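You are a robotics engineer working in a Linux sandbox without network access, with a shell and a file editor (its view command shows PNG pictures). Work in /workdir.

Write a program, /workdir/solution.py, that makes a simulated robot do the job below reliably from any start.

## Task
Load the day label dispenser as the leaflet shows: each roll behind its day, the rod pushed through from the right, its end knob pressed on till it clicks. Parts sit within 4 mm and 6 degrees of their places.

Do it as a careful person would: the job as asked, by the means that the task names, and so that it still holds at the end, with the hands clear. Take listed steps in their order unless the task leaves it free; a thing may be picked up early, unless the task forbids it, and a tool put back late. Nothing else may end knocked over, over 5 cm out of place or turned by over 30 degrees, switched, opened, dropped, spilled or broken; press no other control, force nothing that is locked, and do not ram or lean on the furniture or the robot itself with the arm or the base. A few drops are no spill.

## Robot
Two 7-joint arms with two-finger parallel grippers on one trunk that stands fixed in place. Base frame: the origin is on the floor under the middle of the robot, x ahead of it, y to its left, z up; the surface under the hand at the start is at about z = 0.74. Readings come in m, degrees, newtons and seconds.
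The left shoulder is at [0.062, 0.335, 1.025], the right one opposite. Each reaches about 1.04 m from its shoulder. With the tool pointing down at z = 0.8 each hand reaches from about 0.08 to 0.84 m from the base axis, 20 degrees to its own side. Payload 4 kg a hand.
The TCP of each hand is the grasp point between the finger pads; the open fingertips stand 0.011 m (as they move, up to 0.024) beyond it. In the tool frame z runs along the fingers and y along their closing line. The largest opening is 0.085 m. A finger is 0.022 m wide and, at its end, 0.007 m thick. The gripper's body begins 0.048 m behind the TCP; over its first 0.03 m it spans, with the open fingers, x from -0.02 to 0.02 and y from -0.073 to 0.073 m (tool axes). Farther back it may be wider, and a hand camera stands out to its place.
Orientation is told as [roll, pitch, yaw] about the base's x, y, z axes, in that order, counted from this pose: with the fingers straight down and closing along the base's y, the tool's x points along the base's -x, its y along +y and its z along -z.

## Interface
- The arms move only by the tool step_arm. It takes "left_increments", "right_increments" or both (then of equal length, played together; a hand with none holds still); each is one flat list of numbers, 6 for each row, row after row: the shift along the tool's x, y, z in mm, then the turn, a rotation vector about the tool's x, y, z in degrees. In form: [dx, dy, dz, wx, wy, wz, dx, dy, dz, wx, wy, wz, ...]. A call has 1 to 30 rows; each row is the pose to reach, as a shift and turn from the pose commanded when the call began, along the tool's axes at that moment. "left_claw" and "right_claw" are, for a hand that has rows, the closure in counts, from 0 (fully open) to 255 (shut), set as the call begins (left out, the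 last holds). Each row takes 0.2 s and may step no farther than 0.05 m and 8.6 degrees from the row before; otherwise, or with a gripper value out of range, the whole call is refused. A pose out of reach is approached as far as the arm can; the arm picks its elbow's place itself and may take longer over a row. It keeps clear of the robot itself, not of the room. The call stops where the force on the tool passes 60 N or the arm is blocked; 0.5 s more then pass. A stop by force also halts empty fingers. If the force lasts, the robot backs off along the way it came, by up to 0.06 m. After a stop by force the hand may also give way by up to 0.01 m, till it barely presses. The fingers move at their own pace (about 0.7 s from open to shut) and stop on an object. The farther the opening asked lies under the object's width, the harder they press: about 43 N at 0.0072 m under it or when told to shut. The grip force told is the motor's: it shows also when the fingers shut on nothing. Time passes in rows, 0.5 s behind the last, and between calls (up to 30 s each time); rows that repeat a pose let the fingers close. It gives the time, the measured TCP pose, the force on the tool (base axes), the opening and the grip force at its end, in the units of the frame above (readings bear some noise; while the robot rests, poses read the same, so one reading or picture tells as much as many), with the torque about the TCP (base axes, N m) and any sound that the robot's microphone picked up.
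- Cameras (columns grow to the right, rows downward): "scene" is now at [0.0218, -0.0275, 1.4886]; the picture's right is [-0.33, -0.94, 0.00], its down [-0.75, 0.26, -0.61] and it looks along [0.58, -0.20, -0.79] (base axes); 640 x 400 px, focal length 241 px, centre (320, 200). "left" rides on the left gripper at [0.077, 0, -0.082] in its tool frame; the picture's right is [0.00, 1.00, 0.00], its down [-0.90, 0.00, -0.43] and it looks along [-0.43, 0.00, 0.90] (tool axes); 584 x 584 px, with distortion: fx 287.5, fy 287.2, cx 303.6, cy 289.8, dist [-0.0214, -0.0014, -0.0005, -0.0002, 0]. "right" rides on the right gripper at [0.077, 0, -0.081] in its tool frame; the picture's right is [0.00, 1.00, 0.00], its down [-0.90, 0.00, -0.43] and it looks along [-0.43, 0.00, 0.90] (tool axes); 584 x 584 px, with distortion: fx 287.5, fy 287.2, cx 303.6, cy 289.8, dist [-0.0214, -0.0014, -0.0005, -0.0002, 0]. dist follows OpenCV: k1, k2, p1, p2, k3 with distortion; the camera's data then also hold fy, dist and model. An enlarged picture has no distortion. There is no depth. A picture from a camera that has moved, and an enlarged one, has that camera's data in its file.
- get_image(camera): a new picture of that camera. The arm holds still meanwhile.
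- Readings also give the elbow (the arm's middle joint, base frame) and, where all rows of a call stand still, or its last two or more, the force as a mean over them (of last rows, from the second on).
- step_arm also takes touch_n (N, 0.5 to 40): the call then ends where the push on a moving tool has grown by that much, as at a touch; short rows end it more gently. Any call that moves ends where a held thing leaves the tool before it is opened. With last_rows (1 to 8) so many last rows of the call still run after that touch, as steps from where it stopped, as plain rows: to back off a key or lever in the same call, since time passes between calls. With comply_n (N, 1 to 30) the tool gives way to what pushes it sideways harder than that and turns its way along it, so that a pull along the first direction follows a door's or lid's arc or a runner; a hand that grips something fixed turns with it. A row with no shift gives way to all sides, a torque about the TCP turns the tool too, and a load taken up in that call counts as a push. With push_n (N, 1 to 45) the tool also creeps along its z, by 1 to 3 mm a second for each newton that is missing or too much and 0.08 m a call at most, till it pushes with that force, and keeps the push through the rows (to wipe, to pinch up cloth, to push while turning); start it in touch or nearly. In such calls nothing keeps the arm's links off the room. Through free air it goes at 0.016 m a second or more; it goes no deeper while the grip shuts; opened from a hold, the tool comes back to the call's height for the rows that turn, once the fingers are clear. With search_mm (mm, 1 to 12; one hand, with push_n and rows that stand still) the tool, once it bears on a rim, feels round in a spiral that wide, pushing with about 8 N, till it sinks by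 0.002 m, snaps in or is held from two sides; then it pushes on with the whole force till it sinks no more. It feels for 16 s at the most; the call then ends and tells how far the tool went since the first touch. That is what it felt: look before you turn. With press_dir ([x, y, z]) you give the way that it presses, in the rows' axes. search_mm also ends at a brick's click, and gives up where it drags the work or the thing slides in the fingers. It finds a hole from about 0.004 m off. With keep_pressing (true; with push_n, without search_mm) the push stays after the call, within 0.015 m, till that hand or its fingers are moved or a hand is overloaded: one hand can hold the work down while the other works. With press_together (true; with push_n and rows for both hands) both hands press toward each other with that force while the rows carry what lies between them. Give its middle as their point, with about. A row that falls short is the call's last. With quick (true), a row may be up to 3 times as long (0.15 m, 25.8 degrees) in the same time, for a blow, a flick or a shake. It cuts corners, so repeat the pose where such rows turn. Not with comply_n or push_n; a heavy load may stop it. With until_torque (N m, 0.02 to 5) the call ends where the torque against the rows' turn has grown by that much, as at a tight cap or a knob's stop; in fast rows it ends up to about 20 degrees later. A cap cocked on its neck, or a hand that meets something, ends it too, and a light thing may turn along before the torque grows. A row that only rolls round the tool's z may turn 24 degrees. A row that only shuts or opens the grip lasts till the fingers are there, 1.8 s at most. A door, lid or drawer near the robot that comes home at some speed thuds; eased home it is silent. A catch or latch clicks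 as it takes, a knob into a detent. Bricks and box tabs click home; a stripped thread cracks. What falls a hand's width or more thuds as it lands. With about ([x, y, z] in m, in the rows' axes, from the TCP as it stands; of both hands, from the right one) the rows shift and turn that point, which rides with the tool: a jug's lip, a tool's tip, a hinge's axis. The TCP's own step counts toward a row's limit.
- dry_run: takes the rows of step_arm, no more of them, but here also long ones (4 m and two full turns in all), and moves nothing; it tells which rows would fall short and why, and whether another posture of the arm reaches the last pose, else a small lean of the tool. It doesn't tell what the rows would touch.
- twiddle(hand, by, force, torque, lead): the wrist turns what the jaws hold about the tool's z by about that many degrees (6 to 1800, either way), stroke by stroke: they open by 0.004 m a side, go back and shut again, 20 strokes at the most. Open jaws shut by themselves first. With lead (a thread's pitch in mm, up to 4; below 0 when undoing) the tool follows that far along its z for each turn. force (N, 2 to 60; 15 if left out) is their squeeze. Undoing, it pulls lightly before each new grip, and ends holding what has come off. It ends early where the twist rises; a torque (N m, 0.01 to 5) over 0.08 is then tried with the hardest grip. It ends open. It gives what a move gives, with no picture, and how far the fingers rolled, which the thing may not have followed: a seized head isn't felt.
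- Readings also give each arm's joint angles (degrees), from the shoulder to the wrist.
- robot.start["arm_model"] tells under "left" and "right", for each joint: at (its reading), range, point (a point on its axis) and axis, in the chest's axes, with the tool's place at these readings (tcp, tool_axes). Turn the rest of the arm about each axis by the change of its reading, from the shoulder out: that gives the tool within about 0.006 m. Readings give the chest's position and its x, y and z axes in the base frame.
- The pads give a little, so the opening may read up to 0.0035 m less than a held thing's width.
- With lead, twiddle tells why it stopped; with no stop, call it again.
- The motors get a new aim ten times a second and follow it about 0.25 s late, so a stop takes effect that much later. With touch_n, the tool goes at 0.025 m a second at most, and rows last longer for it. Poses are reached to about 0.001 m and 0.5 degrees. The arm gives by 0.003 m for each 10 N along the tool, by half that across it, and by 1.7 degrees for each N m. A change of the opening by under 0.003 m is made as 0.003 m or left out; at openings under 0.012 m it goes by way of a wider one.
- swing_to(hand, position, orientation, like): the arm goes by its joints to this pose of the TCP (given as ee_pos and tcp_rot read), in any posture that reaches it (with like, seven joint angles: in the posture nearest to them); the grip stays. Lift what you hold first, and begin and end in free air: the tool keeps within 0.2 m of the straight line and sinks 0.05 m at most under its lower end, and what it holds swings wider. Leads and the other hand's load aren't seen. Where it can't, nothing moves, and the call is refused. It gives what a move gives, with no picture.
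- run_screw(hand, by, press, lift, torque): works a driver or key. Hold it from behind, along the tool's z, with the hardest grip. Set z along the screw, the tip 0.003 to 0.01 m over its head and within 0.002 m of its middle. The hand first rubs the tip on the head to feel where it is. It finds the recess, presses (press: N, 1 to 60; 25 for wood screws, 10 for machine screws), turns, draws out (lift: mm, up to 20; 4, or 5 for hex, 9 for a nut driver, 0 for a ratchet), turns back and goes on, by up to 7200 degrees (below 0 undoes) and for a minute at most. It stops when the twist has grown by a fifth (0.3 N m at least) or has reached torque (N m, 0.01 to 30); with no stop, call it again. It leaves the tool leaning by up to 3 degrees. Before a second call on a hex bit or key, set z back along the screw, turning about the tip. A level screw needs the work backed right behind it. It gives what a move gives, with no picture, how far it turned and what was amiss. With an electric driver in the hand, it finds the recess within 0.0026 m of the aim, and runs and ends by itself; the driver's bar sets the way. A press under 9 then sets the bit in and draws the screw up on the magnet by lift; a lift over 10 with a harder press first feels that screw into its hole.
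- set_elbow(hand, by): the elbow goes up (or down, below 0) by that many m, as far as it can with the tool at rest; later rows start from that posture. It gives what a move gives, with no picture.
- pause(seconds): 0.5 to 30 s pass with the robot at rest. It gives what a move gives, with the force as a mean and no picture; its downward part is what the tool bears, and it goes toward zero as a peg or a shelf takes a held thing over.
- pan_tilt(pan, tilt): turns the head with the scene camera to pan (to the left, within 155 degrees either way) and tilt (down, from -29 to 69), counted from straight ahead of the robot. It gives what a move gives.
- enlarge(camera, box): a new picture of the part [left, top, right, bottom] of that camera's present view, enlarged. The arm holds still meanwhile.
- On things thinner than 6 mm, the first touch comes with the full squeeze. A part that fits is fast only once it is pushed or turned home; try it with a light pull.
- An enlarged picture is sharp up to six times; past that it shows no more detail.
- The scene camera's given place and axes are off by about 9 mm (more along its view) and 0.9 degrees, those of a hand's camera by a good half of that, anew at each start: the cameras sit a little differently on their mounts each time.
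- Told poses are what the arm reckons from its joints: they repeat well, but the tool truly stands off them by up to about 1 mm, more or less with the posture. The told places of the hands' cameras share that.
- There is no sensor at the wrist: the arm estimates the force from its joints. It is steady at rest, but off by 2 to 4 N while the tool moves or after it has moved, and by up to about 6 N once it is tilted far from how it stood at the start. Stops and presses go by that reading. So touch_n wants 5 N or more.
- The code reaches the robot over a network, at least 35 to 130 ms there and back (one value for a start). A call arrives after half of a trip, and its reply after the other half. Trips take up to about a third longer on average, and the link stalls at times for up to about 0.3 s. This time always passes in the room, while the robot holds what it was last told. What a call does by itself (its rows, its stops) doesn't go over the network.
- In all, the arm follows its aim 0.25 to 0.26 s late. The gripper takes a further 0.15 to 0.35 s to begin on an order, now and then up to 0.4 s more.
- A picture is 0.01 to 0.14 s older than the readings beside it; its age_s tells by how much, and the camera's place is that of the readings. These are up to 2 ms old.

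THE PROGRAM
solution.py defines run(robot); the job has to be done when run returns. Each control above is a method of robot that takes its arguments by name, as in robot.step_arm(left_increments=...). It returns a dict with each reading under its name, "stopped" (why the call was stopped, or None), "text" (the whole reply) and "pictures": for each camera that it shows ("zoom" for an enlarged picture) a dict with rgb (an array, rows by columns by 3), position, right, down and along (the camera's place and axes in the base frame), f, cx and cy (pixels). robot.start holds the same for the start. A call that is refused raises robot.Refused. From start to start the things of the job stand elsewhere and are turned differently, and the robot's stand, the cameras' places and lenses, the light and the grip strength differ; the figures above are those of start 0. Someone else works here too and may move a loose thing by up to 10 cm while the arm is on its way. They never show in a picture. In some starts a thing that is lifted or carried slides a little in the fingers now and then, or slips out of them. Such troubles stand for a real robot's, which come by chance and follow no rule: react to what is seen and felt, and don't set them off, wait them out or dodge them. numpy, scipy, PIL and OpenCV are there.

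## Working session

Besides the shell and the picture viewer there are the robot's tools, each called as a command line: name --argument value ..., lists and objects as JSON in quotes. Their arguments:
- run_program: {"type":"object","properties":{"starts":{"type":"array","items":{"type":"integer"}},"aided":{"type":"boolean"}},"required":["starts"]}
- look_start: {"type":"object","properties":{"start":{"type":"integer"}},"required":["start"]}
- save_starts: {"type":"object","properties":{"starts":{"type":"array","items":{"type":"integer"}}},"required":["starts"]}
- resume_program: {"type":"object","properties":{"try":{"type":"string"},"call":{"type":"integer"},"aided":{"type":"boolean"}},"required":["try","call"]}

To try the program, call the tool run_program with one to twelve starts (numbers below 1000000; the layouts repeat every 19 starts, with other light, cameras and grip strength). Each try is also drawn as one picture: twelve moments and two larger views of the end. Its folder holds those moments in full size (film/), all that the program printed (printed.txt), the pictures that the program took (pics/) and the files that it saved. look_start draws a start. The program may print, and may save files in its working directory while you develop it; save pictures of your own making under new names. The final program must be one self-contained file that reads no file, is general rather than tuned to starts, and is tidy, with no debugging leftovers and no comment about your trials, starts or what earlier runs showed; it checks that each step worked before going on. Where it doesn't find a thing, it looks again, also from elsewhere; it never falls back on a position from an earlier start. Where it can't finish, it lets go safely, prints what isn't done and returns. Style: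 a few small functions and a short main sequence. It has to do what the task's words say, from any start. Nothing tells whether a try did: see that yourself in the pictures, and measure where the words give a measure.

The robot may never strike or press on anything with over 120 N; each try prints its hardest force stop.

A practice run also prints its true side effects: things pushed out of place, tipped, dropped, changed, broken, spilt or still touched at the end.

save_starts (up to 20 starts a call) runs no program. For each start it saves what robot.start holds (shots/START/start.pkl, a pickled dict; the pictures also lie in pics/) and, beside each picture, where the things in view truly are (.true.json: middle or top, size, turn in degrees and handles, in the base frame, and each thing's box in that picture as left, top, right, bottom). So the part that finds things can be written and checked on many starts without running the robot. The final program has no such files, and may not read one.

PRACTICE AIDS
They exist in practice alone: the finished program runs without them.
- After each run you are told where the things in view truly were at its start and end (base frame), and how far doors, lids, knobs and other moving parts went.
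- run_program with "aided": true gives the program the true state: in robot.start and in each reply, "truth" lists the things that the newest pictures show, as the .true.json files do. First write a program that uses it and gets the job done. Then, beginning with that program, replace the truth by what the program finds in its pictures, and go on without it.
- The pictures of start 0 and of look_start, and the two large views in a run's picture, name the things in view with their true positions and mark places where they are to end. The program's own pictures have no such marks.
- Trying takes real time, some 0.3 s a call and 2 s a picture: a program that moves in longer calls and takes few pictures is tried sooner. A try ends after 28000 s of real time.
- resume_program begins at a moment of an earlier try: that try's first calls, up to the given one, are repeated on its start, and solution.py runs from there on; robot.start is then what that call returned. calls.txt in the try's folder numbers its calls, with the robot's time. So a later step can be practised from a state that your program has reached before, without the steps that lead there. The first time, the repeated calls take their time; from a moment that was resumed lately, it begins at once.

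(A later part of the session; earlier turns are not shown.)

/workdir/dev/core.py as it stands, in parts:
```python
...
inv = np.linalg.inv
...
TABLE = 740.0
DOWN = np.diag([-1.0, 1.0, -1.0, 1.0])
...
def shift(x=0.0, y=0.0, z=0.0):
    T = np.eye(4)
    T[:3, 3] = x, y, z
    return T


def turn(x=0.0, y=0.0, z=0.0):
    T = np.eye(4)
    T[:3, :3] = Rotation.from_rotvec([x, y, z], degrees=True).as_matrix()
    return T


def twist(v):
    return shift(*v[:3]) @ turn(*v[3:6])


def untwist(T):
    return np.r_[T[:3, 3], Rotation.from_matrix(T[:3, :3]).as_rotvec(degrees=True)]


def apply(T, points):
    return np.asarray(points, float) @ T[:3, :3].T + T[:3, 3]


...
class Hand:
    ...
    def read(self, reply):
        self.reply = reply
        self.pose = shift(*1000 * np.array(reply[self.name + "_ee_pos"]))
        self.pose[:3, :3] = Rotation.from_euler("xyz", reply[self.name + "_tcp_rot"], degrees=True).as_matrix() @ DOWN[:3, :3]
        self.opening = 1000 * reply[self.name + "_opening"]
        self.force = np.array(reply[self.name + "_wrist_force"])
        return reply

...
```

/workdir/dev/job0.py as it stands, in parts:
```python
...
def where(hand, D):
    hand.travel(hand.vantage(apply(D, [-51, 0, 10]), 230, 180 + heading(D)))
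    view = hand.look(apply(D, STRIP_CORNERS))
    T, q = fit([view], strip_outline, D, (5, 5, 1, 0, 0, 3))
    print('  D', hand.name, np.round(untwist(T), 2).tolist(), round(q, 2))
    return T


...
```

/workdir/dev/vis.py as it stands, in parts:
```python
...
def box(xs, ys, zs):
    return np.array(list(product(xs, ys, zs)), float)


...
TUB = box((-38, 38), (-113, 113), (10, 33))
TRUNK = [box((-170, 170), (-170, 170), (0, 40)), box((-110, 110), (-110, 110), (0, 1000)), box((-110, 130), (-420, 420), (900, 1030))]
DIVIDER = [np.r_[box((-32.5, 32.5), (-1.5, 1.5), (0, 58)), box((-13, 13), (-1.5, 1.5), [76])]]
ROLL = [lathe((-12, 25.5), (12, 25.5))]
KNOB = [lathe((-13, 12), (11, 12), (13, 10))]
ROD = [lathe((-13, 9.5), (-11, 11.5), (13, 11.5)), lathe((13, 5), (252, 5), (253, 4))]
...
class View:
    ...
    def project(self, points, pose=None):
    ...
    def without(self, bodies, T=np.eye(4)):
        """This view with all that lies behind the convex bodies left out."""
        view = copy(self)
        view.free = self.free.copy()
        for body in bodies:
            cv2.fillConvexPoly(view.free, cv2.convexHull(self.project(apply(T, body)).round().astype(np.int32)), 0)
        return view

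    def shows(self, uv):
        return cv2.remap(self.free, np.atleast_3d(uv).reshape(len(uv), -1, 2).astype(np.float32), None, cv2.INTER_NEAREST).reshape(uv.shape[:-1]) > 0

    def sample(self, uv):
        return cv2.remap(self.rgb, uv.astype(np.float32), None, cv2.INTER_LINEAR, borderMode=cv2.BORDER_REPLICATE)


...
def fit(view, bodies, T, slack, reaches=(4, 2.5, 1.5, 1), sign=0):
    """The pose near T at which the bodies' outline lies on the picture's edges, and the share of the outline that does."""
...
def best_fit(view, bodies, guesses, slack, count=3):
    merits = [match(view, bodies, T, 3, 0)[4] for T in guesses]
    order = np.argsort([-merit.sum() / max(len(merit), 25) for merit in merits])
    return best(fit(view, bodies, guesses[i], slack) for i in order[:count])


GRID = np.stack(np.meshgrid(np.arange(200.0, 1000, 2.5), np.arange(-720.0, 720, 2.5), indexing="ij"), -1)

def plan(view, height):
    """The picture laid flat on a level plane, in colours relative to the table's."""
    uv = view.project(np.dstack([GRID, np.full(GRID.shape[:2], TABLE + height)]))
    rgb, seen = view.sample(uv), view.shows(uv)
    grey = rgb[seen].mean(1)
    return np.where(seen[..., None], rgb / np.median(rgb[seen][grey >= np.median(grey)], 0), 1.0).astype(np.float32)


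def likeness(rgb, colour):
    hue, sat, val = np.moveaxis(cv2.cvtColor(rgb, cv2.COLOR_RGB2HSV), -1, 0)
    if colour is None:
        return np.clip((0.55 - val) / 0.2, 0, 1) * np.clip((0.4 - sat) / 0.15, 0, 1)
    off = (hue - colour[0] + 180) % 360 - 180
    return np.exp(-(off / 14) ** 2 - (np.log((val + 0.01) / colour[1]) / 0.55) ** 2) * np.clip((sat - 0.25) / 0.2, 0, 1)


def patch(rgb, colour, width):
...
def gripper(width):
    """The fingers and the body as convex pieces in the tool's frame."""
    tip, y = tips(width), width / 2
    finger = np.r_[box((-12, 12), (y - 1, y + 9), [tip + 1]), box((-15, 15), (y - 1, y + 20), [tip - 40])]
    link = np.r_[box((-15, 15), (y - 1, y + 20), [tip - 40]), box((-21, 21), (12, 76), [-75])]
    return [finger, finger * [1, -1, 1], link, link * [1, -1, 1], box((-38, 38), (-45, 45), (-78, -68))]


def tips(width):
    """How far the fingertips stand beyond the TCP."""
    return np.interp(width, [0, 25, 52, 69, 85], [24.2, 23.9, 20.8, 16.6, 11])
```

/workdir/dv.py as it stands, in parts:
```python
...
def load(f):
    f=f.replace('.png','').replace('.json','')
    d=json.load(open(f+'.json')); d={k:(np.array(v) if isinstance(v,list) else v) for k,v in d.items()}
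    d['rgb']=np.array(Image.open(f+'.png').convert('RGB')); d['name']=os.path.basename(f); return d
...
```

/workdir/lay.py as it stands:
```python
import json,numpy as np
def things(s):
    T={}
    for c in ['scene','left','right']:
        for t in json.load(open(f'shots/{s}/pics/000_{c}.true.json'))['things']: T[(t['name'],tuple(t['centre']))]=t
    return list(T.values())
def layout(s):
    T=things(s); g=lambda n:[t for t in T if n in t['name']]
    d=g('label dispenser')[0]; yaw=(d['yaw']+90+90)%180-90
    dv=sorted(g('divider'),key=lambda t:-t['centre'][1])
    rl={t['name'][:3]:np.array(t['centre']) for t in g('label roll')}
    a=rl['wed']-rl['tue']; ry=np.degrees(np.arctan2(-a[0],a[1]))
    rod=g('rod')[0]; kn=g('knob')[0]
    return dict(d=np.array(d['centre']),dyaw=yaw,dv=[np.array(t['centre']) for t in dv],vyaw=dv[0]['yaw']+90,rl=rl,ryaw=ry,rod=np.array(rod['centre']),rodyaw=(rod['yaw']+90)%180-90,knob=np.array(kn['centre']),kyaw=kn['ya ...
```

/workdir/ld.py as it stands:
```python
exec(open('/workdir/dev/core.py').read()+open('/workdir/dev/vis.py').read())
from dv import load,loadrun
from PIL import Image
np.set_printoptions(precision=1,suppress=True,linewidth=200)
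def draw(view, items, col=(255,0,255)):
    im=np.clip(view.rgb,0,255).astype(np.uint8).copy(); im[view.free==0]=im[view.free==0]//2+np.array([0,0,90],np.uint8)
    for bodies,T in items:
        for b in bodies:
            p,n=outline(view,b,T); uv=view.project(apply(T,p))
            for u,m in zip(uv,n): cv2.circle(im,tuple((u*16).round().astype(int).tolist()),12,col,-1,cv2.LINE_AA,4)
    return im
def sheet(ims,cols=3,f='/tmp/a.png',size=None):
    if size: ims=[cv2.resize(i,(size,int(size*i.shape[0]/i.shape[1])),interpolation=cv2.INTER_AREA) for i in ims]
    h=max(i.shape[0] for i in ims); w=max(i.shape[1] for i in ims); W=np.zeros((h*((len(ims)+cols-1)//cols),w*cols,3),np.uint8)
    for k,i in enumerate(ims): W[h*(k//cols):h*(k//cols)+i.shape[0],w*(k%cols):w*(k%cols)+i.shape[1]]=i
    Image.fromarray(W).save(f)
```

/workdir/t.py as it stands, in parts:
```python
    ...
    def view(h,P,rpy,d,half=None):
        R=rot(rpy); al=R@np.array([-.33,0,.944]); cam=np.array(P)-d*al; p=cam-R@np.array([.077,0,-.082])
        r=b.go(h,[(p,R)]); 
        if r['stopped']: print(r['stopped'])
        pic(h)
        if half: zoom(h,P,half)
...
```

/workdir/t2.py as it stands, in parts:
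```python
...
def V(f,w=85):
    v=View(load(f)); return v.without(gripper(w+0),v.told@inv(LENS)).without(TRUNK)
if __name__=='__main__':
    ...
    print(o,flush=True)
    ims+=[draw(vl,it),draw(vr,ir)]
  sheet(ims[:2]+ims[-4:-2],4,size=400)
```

View /tmp/a.png

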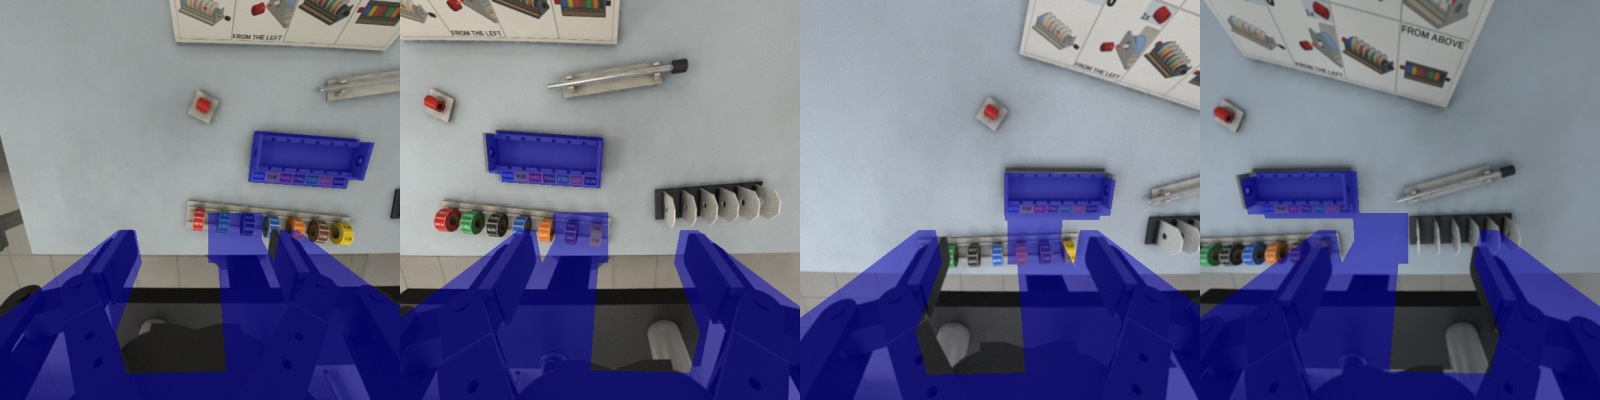

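```bash
cd /workdir; python - <<'EOF'
s=open('dev/vis.py').read()
a=s.index('def plan(');b=s.index('def likeness')
s=s[:a]+'''def plan(view, height):
    """The picture of the table top laid flat at that height, in colours relative to the table's."""
    uv = view.project(np.dstack([GRID, np.full(GRID.shape[:2], TABLE + height)]))
    rgb, seen = view.sample(uv), view.shows(uv)
    grey = rgb[seen].mean(1)
    rgb /= np.median(rgb[seen][grey >= np.median(grey)], 0)
    soft = cv2.blur(rgb, (5, 5))
    bare = seen & (np.ptp(soft, axis=2) < 0.07 * soft.mean(2)) & (soft.mean(2) > 0.7)
    patches = cv2.findContours(bare.astype(np.uint8), cv2.RETR_EXTERNAL, cv2.CHAIN_APPROX_SIMPLE)[0]
    top = np.zeros(seen.shape, np.uint8)
    for contour in sorted(patches, key=cv2.contourArea)[-1:]:
        cv2.fillConvexPoly(top, cv2.convexHull(contour), 1)
    return np.where((seen & (top > 0))[..., None], rgb, 1.0).astype(np.float32)


'''+s[b:]
s=s.replace("TRUNK = [box((-170, 170), (-170, 170), (0, 40)), box((-110, 110), (-110, 110), (0, 1000)), box((-110, 130), (-420, 420), (900, 1030))]\n","")
open('dev/vis.py','w').write(s)
EOF
sed -i 's/.without(TRUNK)//; s/ims+=\[draw(vl,it),draw(vr,ir)\]/ims+=[np.clip(plan(v,33)[::-1,::-1]*170,0,255).astype(np.uint8) for v in (vl,vr)]/; s/sheet(ims\[:2\]+ims\[-4:-2\],4,size=400)/sheet(ims,6,size=300)/' t2.py; python t2.py
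```

```text
 0 D 1.00 | 0.32/0.21(5) 0.60/0.39(6) 0.59/0.41(1) 0.34/0.20(4) 0.34/0.00(1) 0.43/0.28(4) 0.23/0.43!(14) |K 0.74/0.24(4) |R 0.77/0.00(5) |S 12 22 2
 1 D 1.00 | 0.45/0.29(6) 0.60/0.45(5) 0.59/0.44(6) 0.41/0.33(5) 0.39/0.24(6) 0.60/0.39(2) 0.33/0.62!(8) |K 0.76/0.26(7) |R 0.79/0.00(1) |S 4 -11 2
 2 D 1.00 | 0.47/0.00(5) 0.62/0.44(6) 0.60/0.45(6) 0.38/0.15(0) 0.38/0.00(5) 0.61/0.00(7) 0.39/0.59!(5) |K 0.79/0.00(2) |R 0.76/0.00(0) |S 3 -2 1
 3 D 1.00 | 0.48/0.00(1) 0.59/0.00(6) 0.59/0.39(6) 0.33/0.16(6) 0.34/0.00(4) 0.57/0.00(2) 0.29/0.60!(14) |K 0.73/0.27(3) |R 0.70/0.26(5) |S 7 -14 -0
 4 D 0.99 | 0.52/0.31(3) 0.40/0.63!(14) 0.63/0.39(4) 0.21/0.36!(10) 0.33/0.00(6) 0.64/0.42(9) 0.17/0.20!(11) |K 0.68/0.23(2) |R 0.68/0.33(7) |S 9 30 5
 5 D 1.00 | 0.47/0.00(6) 0.57/0.37(5) 0.47/0.36(4) 0.20/0.13(16) 0.24/0.15(4) 0.58/0.34(5) 0.00/0.51!(47) |K 0.70/0.53(12) |R 0.67/0.46(9) |S 0 3 0
 6 D 1.00 | 0.47/0.00(5) 0.59/0.00(6) 0.60/0.43(2) 0.27/0.16(5) 0.35/0.21(8) 0.58/0.00(3) 0.37/0.26(6) |K 0.75/0.00(8) |R 0.75/0.32(7) |S 9 -8 -1
 7 D 1.00 | 0.48/0.00(7) 0.59/0.00(4) 0.61/0.42(4) 0.14/0.19!(5) 0.35/0.19(2) 0.61/0.27(6) 0.46/0.51!(4) |K 0.71/0.23(1) |R 0.65/0.00(3) |S 3 2 -2
 8 D 1.00 | 0.46/0.25(7) 0.61/0.41(8) 0.61/0.47(6) 0.38/0.19(6) 0.33/0.00(6) 0.63/0.42(7) 0.25/0.49!(8) |K 0.78/0.28(7) |R 0.69/0.26(4) |S 16 17 6
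 9 D 1.00 | 0.45/0.29(9) 0.60/0.00(6) 0.38/0.61!(16) 0.18/0.17(5) 0.18/0.31!(12) 0.62/0.38(5) 0.37/0.49!(17) |K 0.75/0.38(15) |R 0.65/0.48(11) |S 1 13 1
11 D 0.99 | 0.47/0.00(2) 0.61/0.33(3) 0.63/0.46(6) 0.24/0.18(4) 0.34/0.00(6) 0.57/0.00(5) 0.40/0.46!(6) |K 0.78/0.23(8) |R 0.80/0.00(6) |S 9 -6 2
12 D 1.00 | 0.45/0.00(2) 0.47/0.29(4) 0.57/0.39(8) 0.36/0.18(3) 0.38/0.19(2) 0.44/0.00(7) 0.43/0.55!(5) |K 0.12/0.14!(6) |R 0.00/0.50!(246) |S -6 4 -2
13 D 1.00 | 0.44/0.00(6) 0.54/0.00(2) 0.00/0.37!(127) 0.23/0.14(5) 0.29/0.16(5) 0.57/0.00(4) 0.39/0.42!(4) |K 0.68/0.37(8) |R 0.74/0.48(7) |S 5 0 -1
15 D 1.00 | 0.47/0.32(6) 0.61/0.41(4) 0.63/0.43(14) 0.33/0.18(8) 0.37/0.27(12) 0.61/0.36(0) 0.43/0.20(5) |K 0.72/0.34(11) |R 0.78/0.58(5) |S 1 -1 -3
17 D 0.58 | 0.45/0.00(6) 0.57/0.37(8) 0.00/0.39!(348) 0.25/0.14(3) 0.09/0.04(7) 0.60/0.39(8) 0.28/0.23(7) |K 0.68/0.00(7) |R 0.66/0.56(5) |S 4 -8 1
18 D 1.00 | 0.50/0.00(2) 0.63/0.43(4) 0.62/0.45(4) 0.38/0.20(2) 0.38/0.00(6) 0.63/0.00(4) 0.38/0.61!(4) |K 0.76/0.00(8) |R 0.71/0.29(1) |S 8 -11 2
```

View /tmp/a.png

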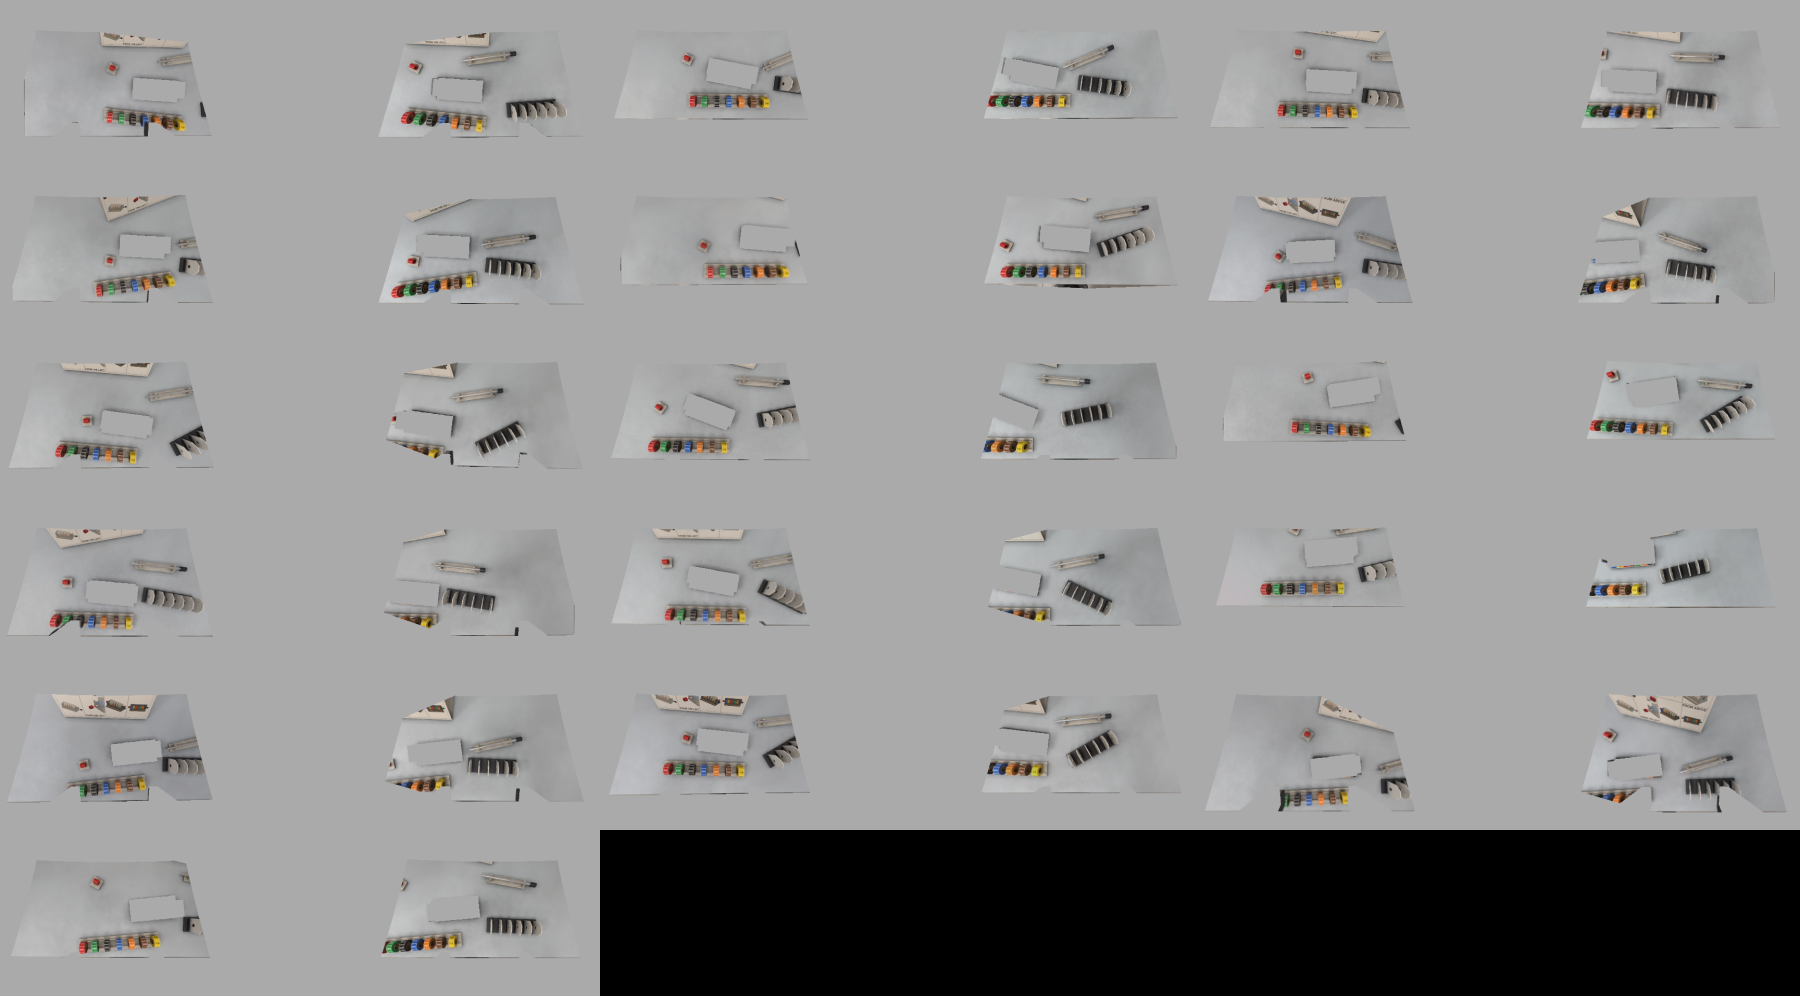

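```bash
cd /workdir; grep -n "mount\|^div\|   in" runs/008_start0/printed.txt | head -16; sed -n '44,52p' runs/008_start0/calls.txt | cut -c1-200; cat > t3.py <<'EOF'
from ld import *
M={'left':twist([4.82,2.7,-8.81,.11,-.46,-.06]),'right':twist([-1.42,2.07,6.81,-.2,.25,.1])}
LENS={'left':twist([77,0,-82,-20,-20,88.4]),'right':twist([77,0,-81,-20,-20,88.4])}
def hold(lean, spin, depth, side=0):
    return turn(y=-lean) @ turn(x=side) @ turn(z=spin) @ DOWN @ shift(z=depth)
def get(n,c,run='008_start0'):
    v=View(load(f'runs/{run}/pics/{n}'),M[c]); return v,v.told@inv(LENS[c])
ims=[]
H=shift(z=66)@hold(0,180,-12)
TWO=[box((-32.5,32.5),(-1.5,1.5),(0,58)),np.r_[box((-32.5,32.5),(-1.5,1.5),[58]),box((-13,13),(-1.5,1.5),[76])]]
for n in ('049_zoom','085_zoom'):
    v,P=get(n,'right'); T=P@inv(H)
    F,q=fit(v,DIVIDER,T,(3,1,3,.5,1.5,.5)); print(n,untwist(inv(T)@F).round(2).tolist(),q)
    im=draw(v,[(DIVIDER,F)])
    for p in [(32.5,0),(32.5,58),(13,76),(-13,76),(-32.5,58)]:
        u=v.project(apply(F,[[p[0],3,p[1]]]))[0]; cv2.putText(im,'<'+str(p),(int(u[0]),int(u[1])+4),0,.45,(0,255,0))
    ims.append(im)
v,P=get('118_left','left'); T=P@inv(hold(0,270,6-tips(51))); v=v.without(gripper(51),P)
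F,q=fit(v,ROLL,T,(.5,3,3,3,0,.5)); print('roll',untwist(inv(T)@F).round(2).tolist(),q); ims.append(draw(v,[(ROLL,F)]))
v,P=get('216_zoom','left'); T=P@inv(hold(0,270,5-24,-25)); v=v.without(gripper(24),P)
F,q=fit(v,KNOB,T,(.5,3,3,3,0,.5)); print('knob',untwist(inv(T)@F).round(2).tolist(),q); ims.append(draw(v,[(KNOB,F)]))
for n in ('199_zoom','202_zoom'):
    v,P=get(n,'right'); T=P@inv(hold(0,90,5-24,25)); v=v.without(gripper(23),P)
    SH=[ROD[1]]
    F,q=best_fit(v,SH,[T@turn(x=a,z=b) for a in np.arange(-8,4,.5) for b in (-.5,0,.5)],(0,0,0,2,0,1)); print('rod',untwist(inv(T)@F).round(2).tolist(),q); ims.append(draw(v,[(SH,F)]))
sheet(ims)
EOF
python t3.py
```

```text
7:mount [4.82, 2.7, -8.81, 0.11, -0.46, -0.06] D [571.79, -41.67, 740.32, 0.0, 0.0, -3.93] rms 0.11634193950037791
14:mount [-1.42, 2.07, 6.81, -0.2, 0.25, 0.1] D [570.63, -42.38, 739.04, 0.0, 0.0, -4.27] rms 0.11002133409181274
15:div 0 right 0 2.7 [-0.2 -0.2 -1.2]
16:   in [-1.5 -0.  20.8  0.1  0.4  0.3] [0.6 0.4 0. ] stopped in row 5 (right hand): the force [24.0, 57.0, -27.5, 56.9, 23.8, 71.2, -52.1]
17:div 1 right 0 2.7 [ 1.1 -0.1 -1.3]
18:   in [ 1.2  0.6 21.2  0.2 -0.2 -0. ] [-1.1  0.6  1.5] stopped in row 6 (right hand): the force [20.8, 54.2, -27.4, 63.0, 23.8, 67.7, -51.4]
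19:div 2 right 0 2.7 [-0.6 -0.4  0.4]
20:   in [ 0.6  0.1 21.   0.   0.6 -0.3] [-0.5 -0.1 -0.3] stopped in row 5 (right hand): the force [17.0, 52.7, -28.7, 67.0, 24.2, 66.5, -50.3]
21:div 3 right 0 2.7 [ 1.  -1.5 -0.7]
22:   in [ 0.1 -0.2  1.2  0.   0.1 -0.1] [1.3 0.4 0.3] stopped in row 9 (right hand): the force [13.6, 51.7, -28.6, 73.6, 25.3, 61.0, -49.6]
23:div 4 right 0 2.7 [ 0.  -0.8 -0.5]
24:   in [ 0.1  0.1 21.2  0.   0.   0.3] [ 0.2 -0.8  0.2] stopped in row 5 (right hand): the force [9.3, 48.7, -30.8, 76.7, 25.9, 61.5, -47.8]
25:div 5 right 0 2.7 [-0.5 -0.8 -0.5]
26:   in [0.6 0.1 1.3 0.1 0.1 0.1] [-0.6 -1.3  7.3]  [5.6, 48.9, -31.0, 81.1, 27.2, 57.6, -46.7]
29:   in [ 0.3 -0.6  1.9 -0.1 -0.1  0. ] [-0.2  0.9  1.7] stopped in row 17 (left hand): the force [49.6, 57.9, 44.0, 74.7, -41.3, 63.3, -86.8]
31:   in [ 1.4  0.4 86.9  0.  -0.7  0. ] [ 1.5 -0.1 -6.5] stopped in row 3 (left hand): the force  [51.7, 52.9, 46.1, 66.9, -36.6, 73.5, -94.0]
44 100.2 s step_arm
45 101.2 s step_arm
46 104.3 s step_arm
47 106.0 s step_arm
48 107.2 s step_arm
49 108.4 s step_arm
50 111.4 s step_arm
51 112.7 s step_arm
52 113.9 s step_arm
049_zoom [-0.89, 0.08, -1.26, 0.19, 0.01, 0.08] 0.8472222222222222
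085_zoom [-0.45, 0.09, -1.0, 0.07, 0.33, -0.05] 0.9154929577464789
roll [0.33, 0.57, 2.12, -0.81, -0.0, 0.35] 1.0
knob [0.34, 0.12, 1.4, -0.82, -0.0, 0.02] 1.0
rod [0.0, 0.0, 0.0, -4.76, -0.01, 0.27] 0.9012345679012346
rod [-0.0, 0.0, 0.0, -5.36, -0.01, 0.24] 0.9487179487179487
```

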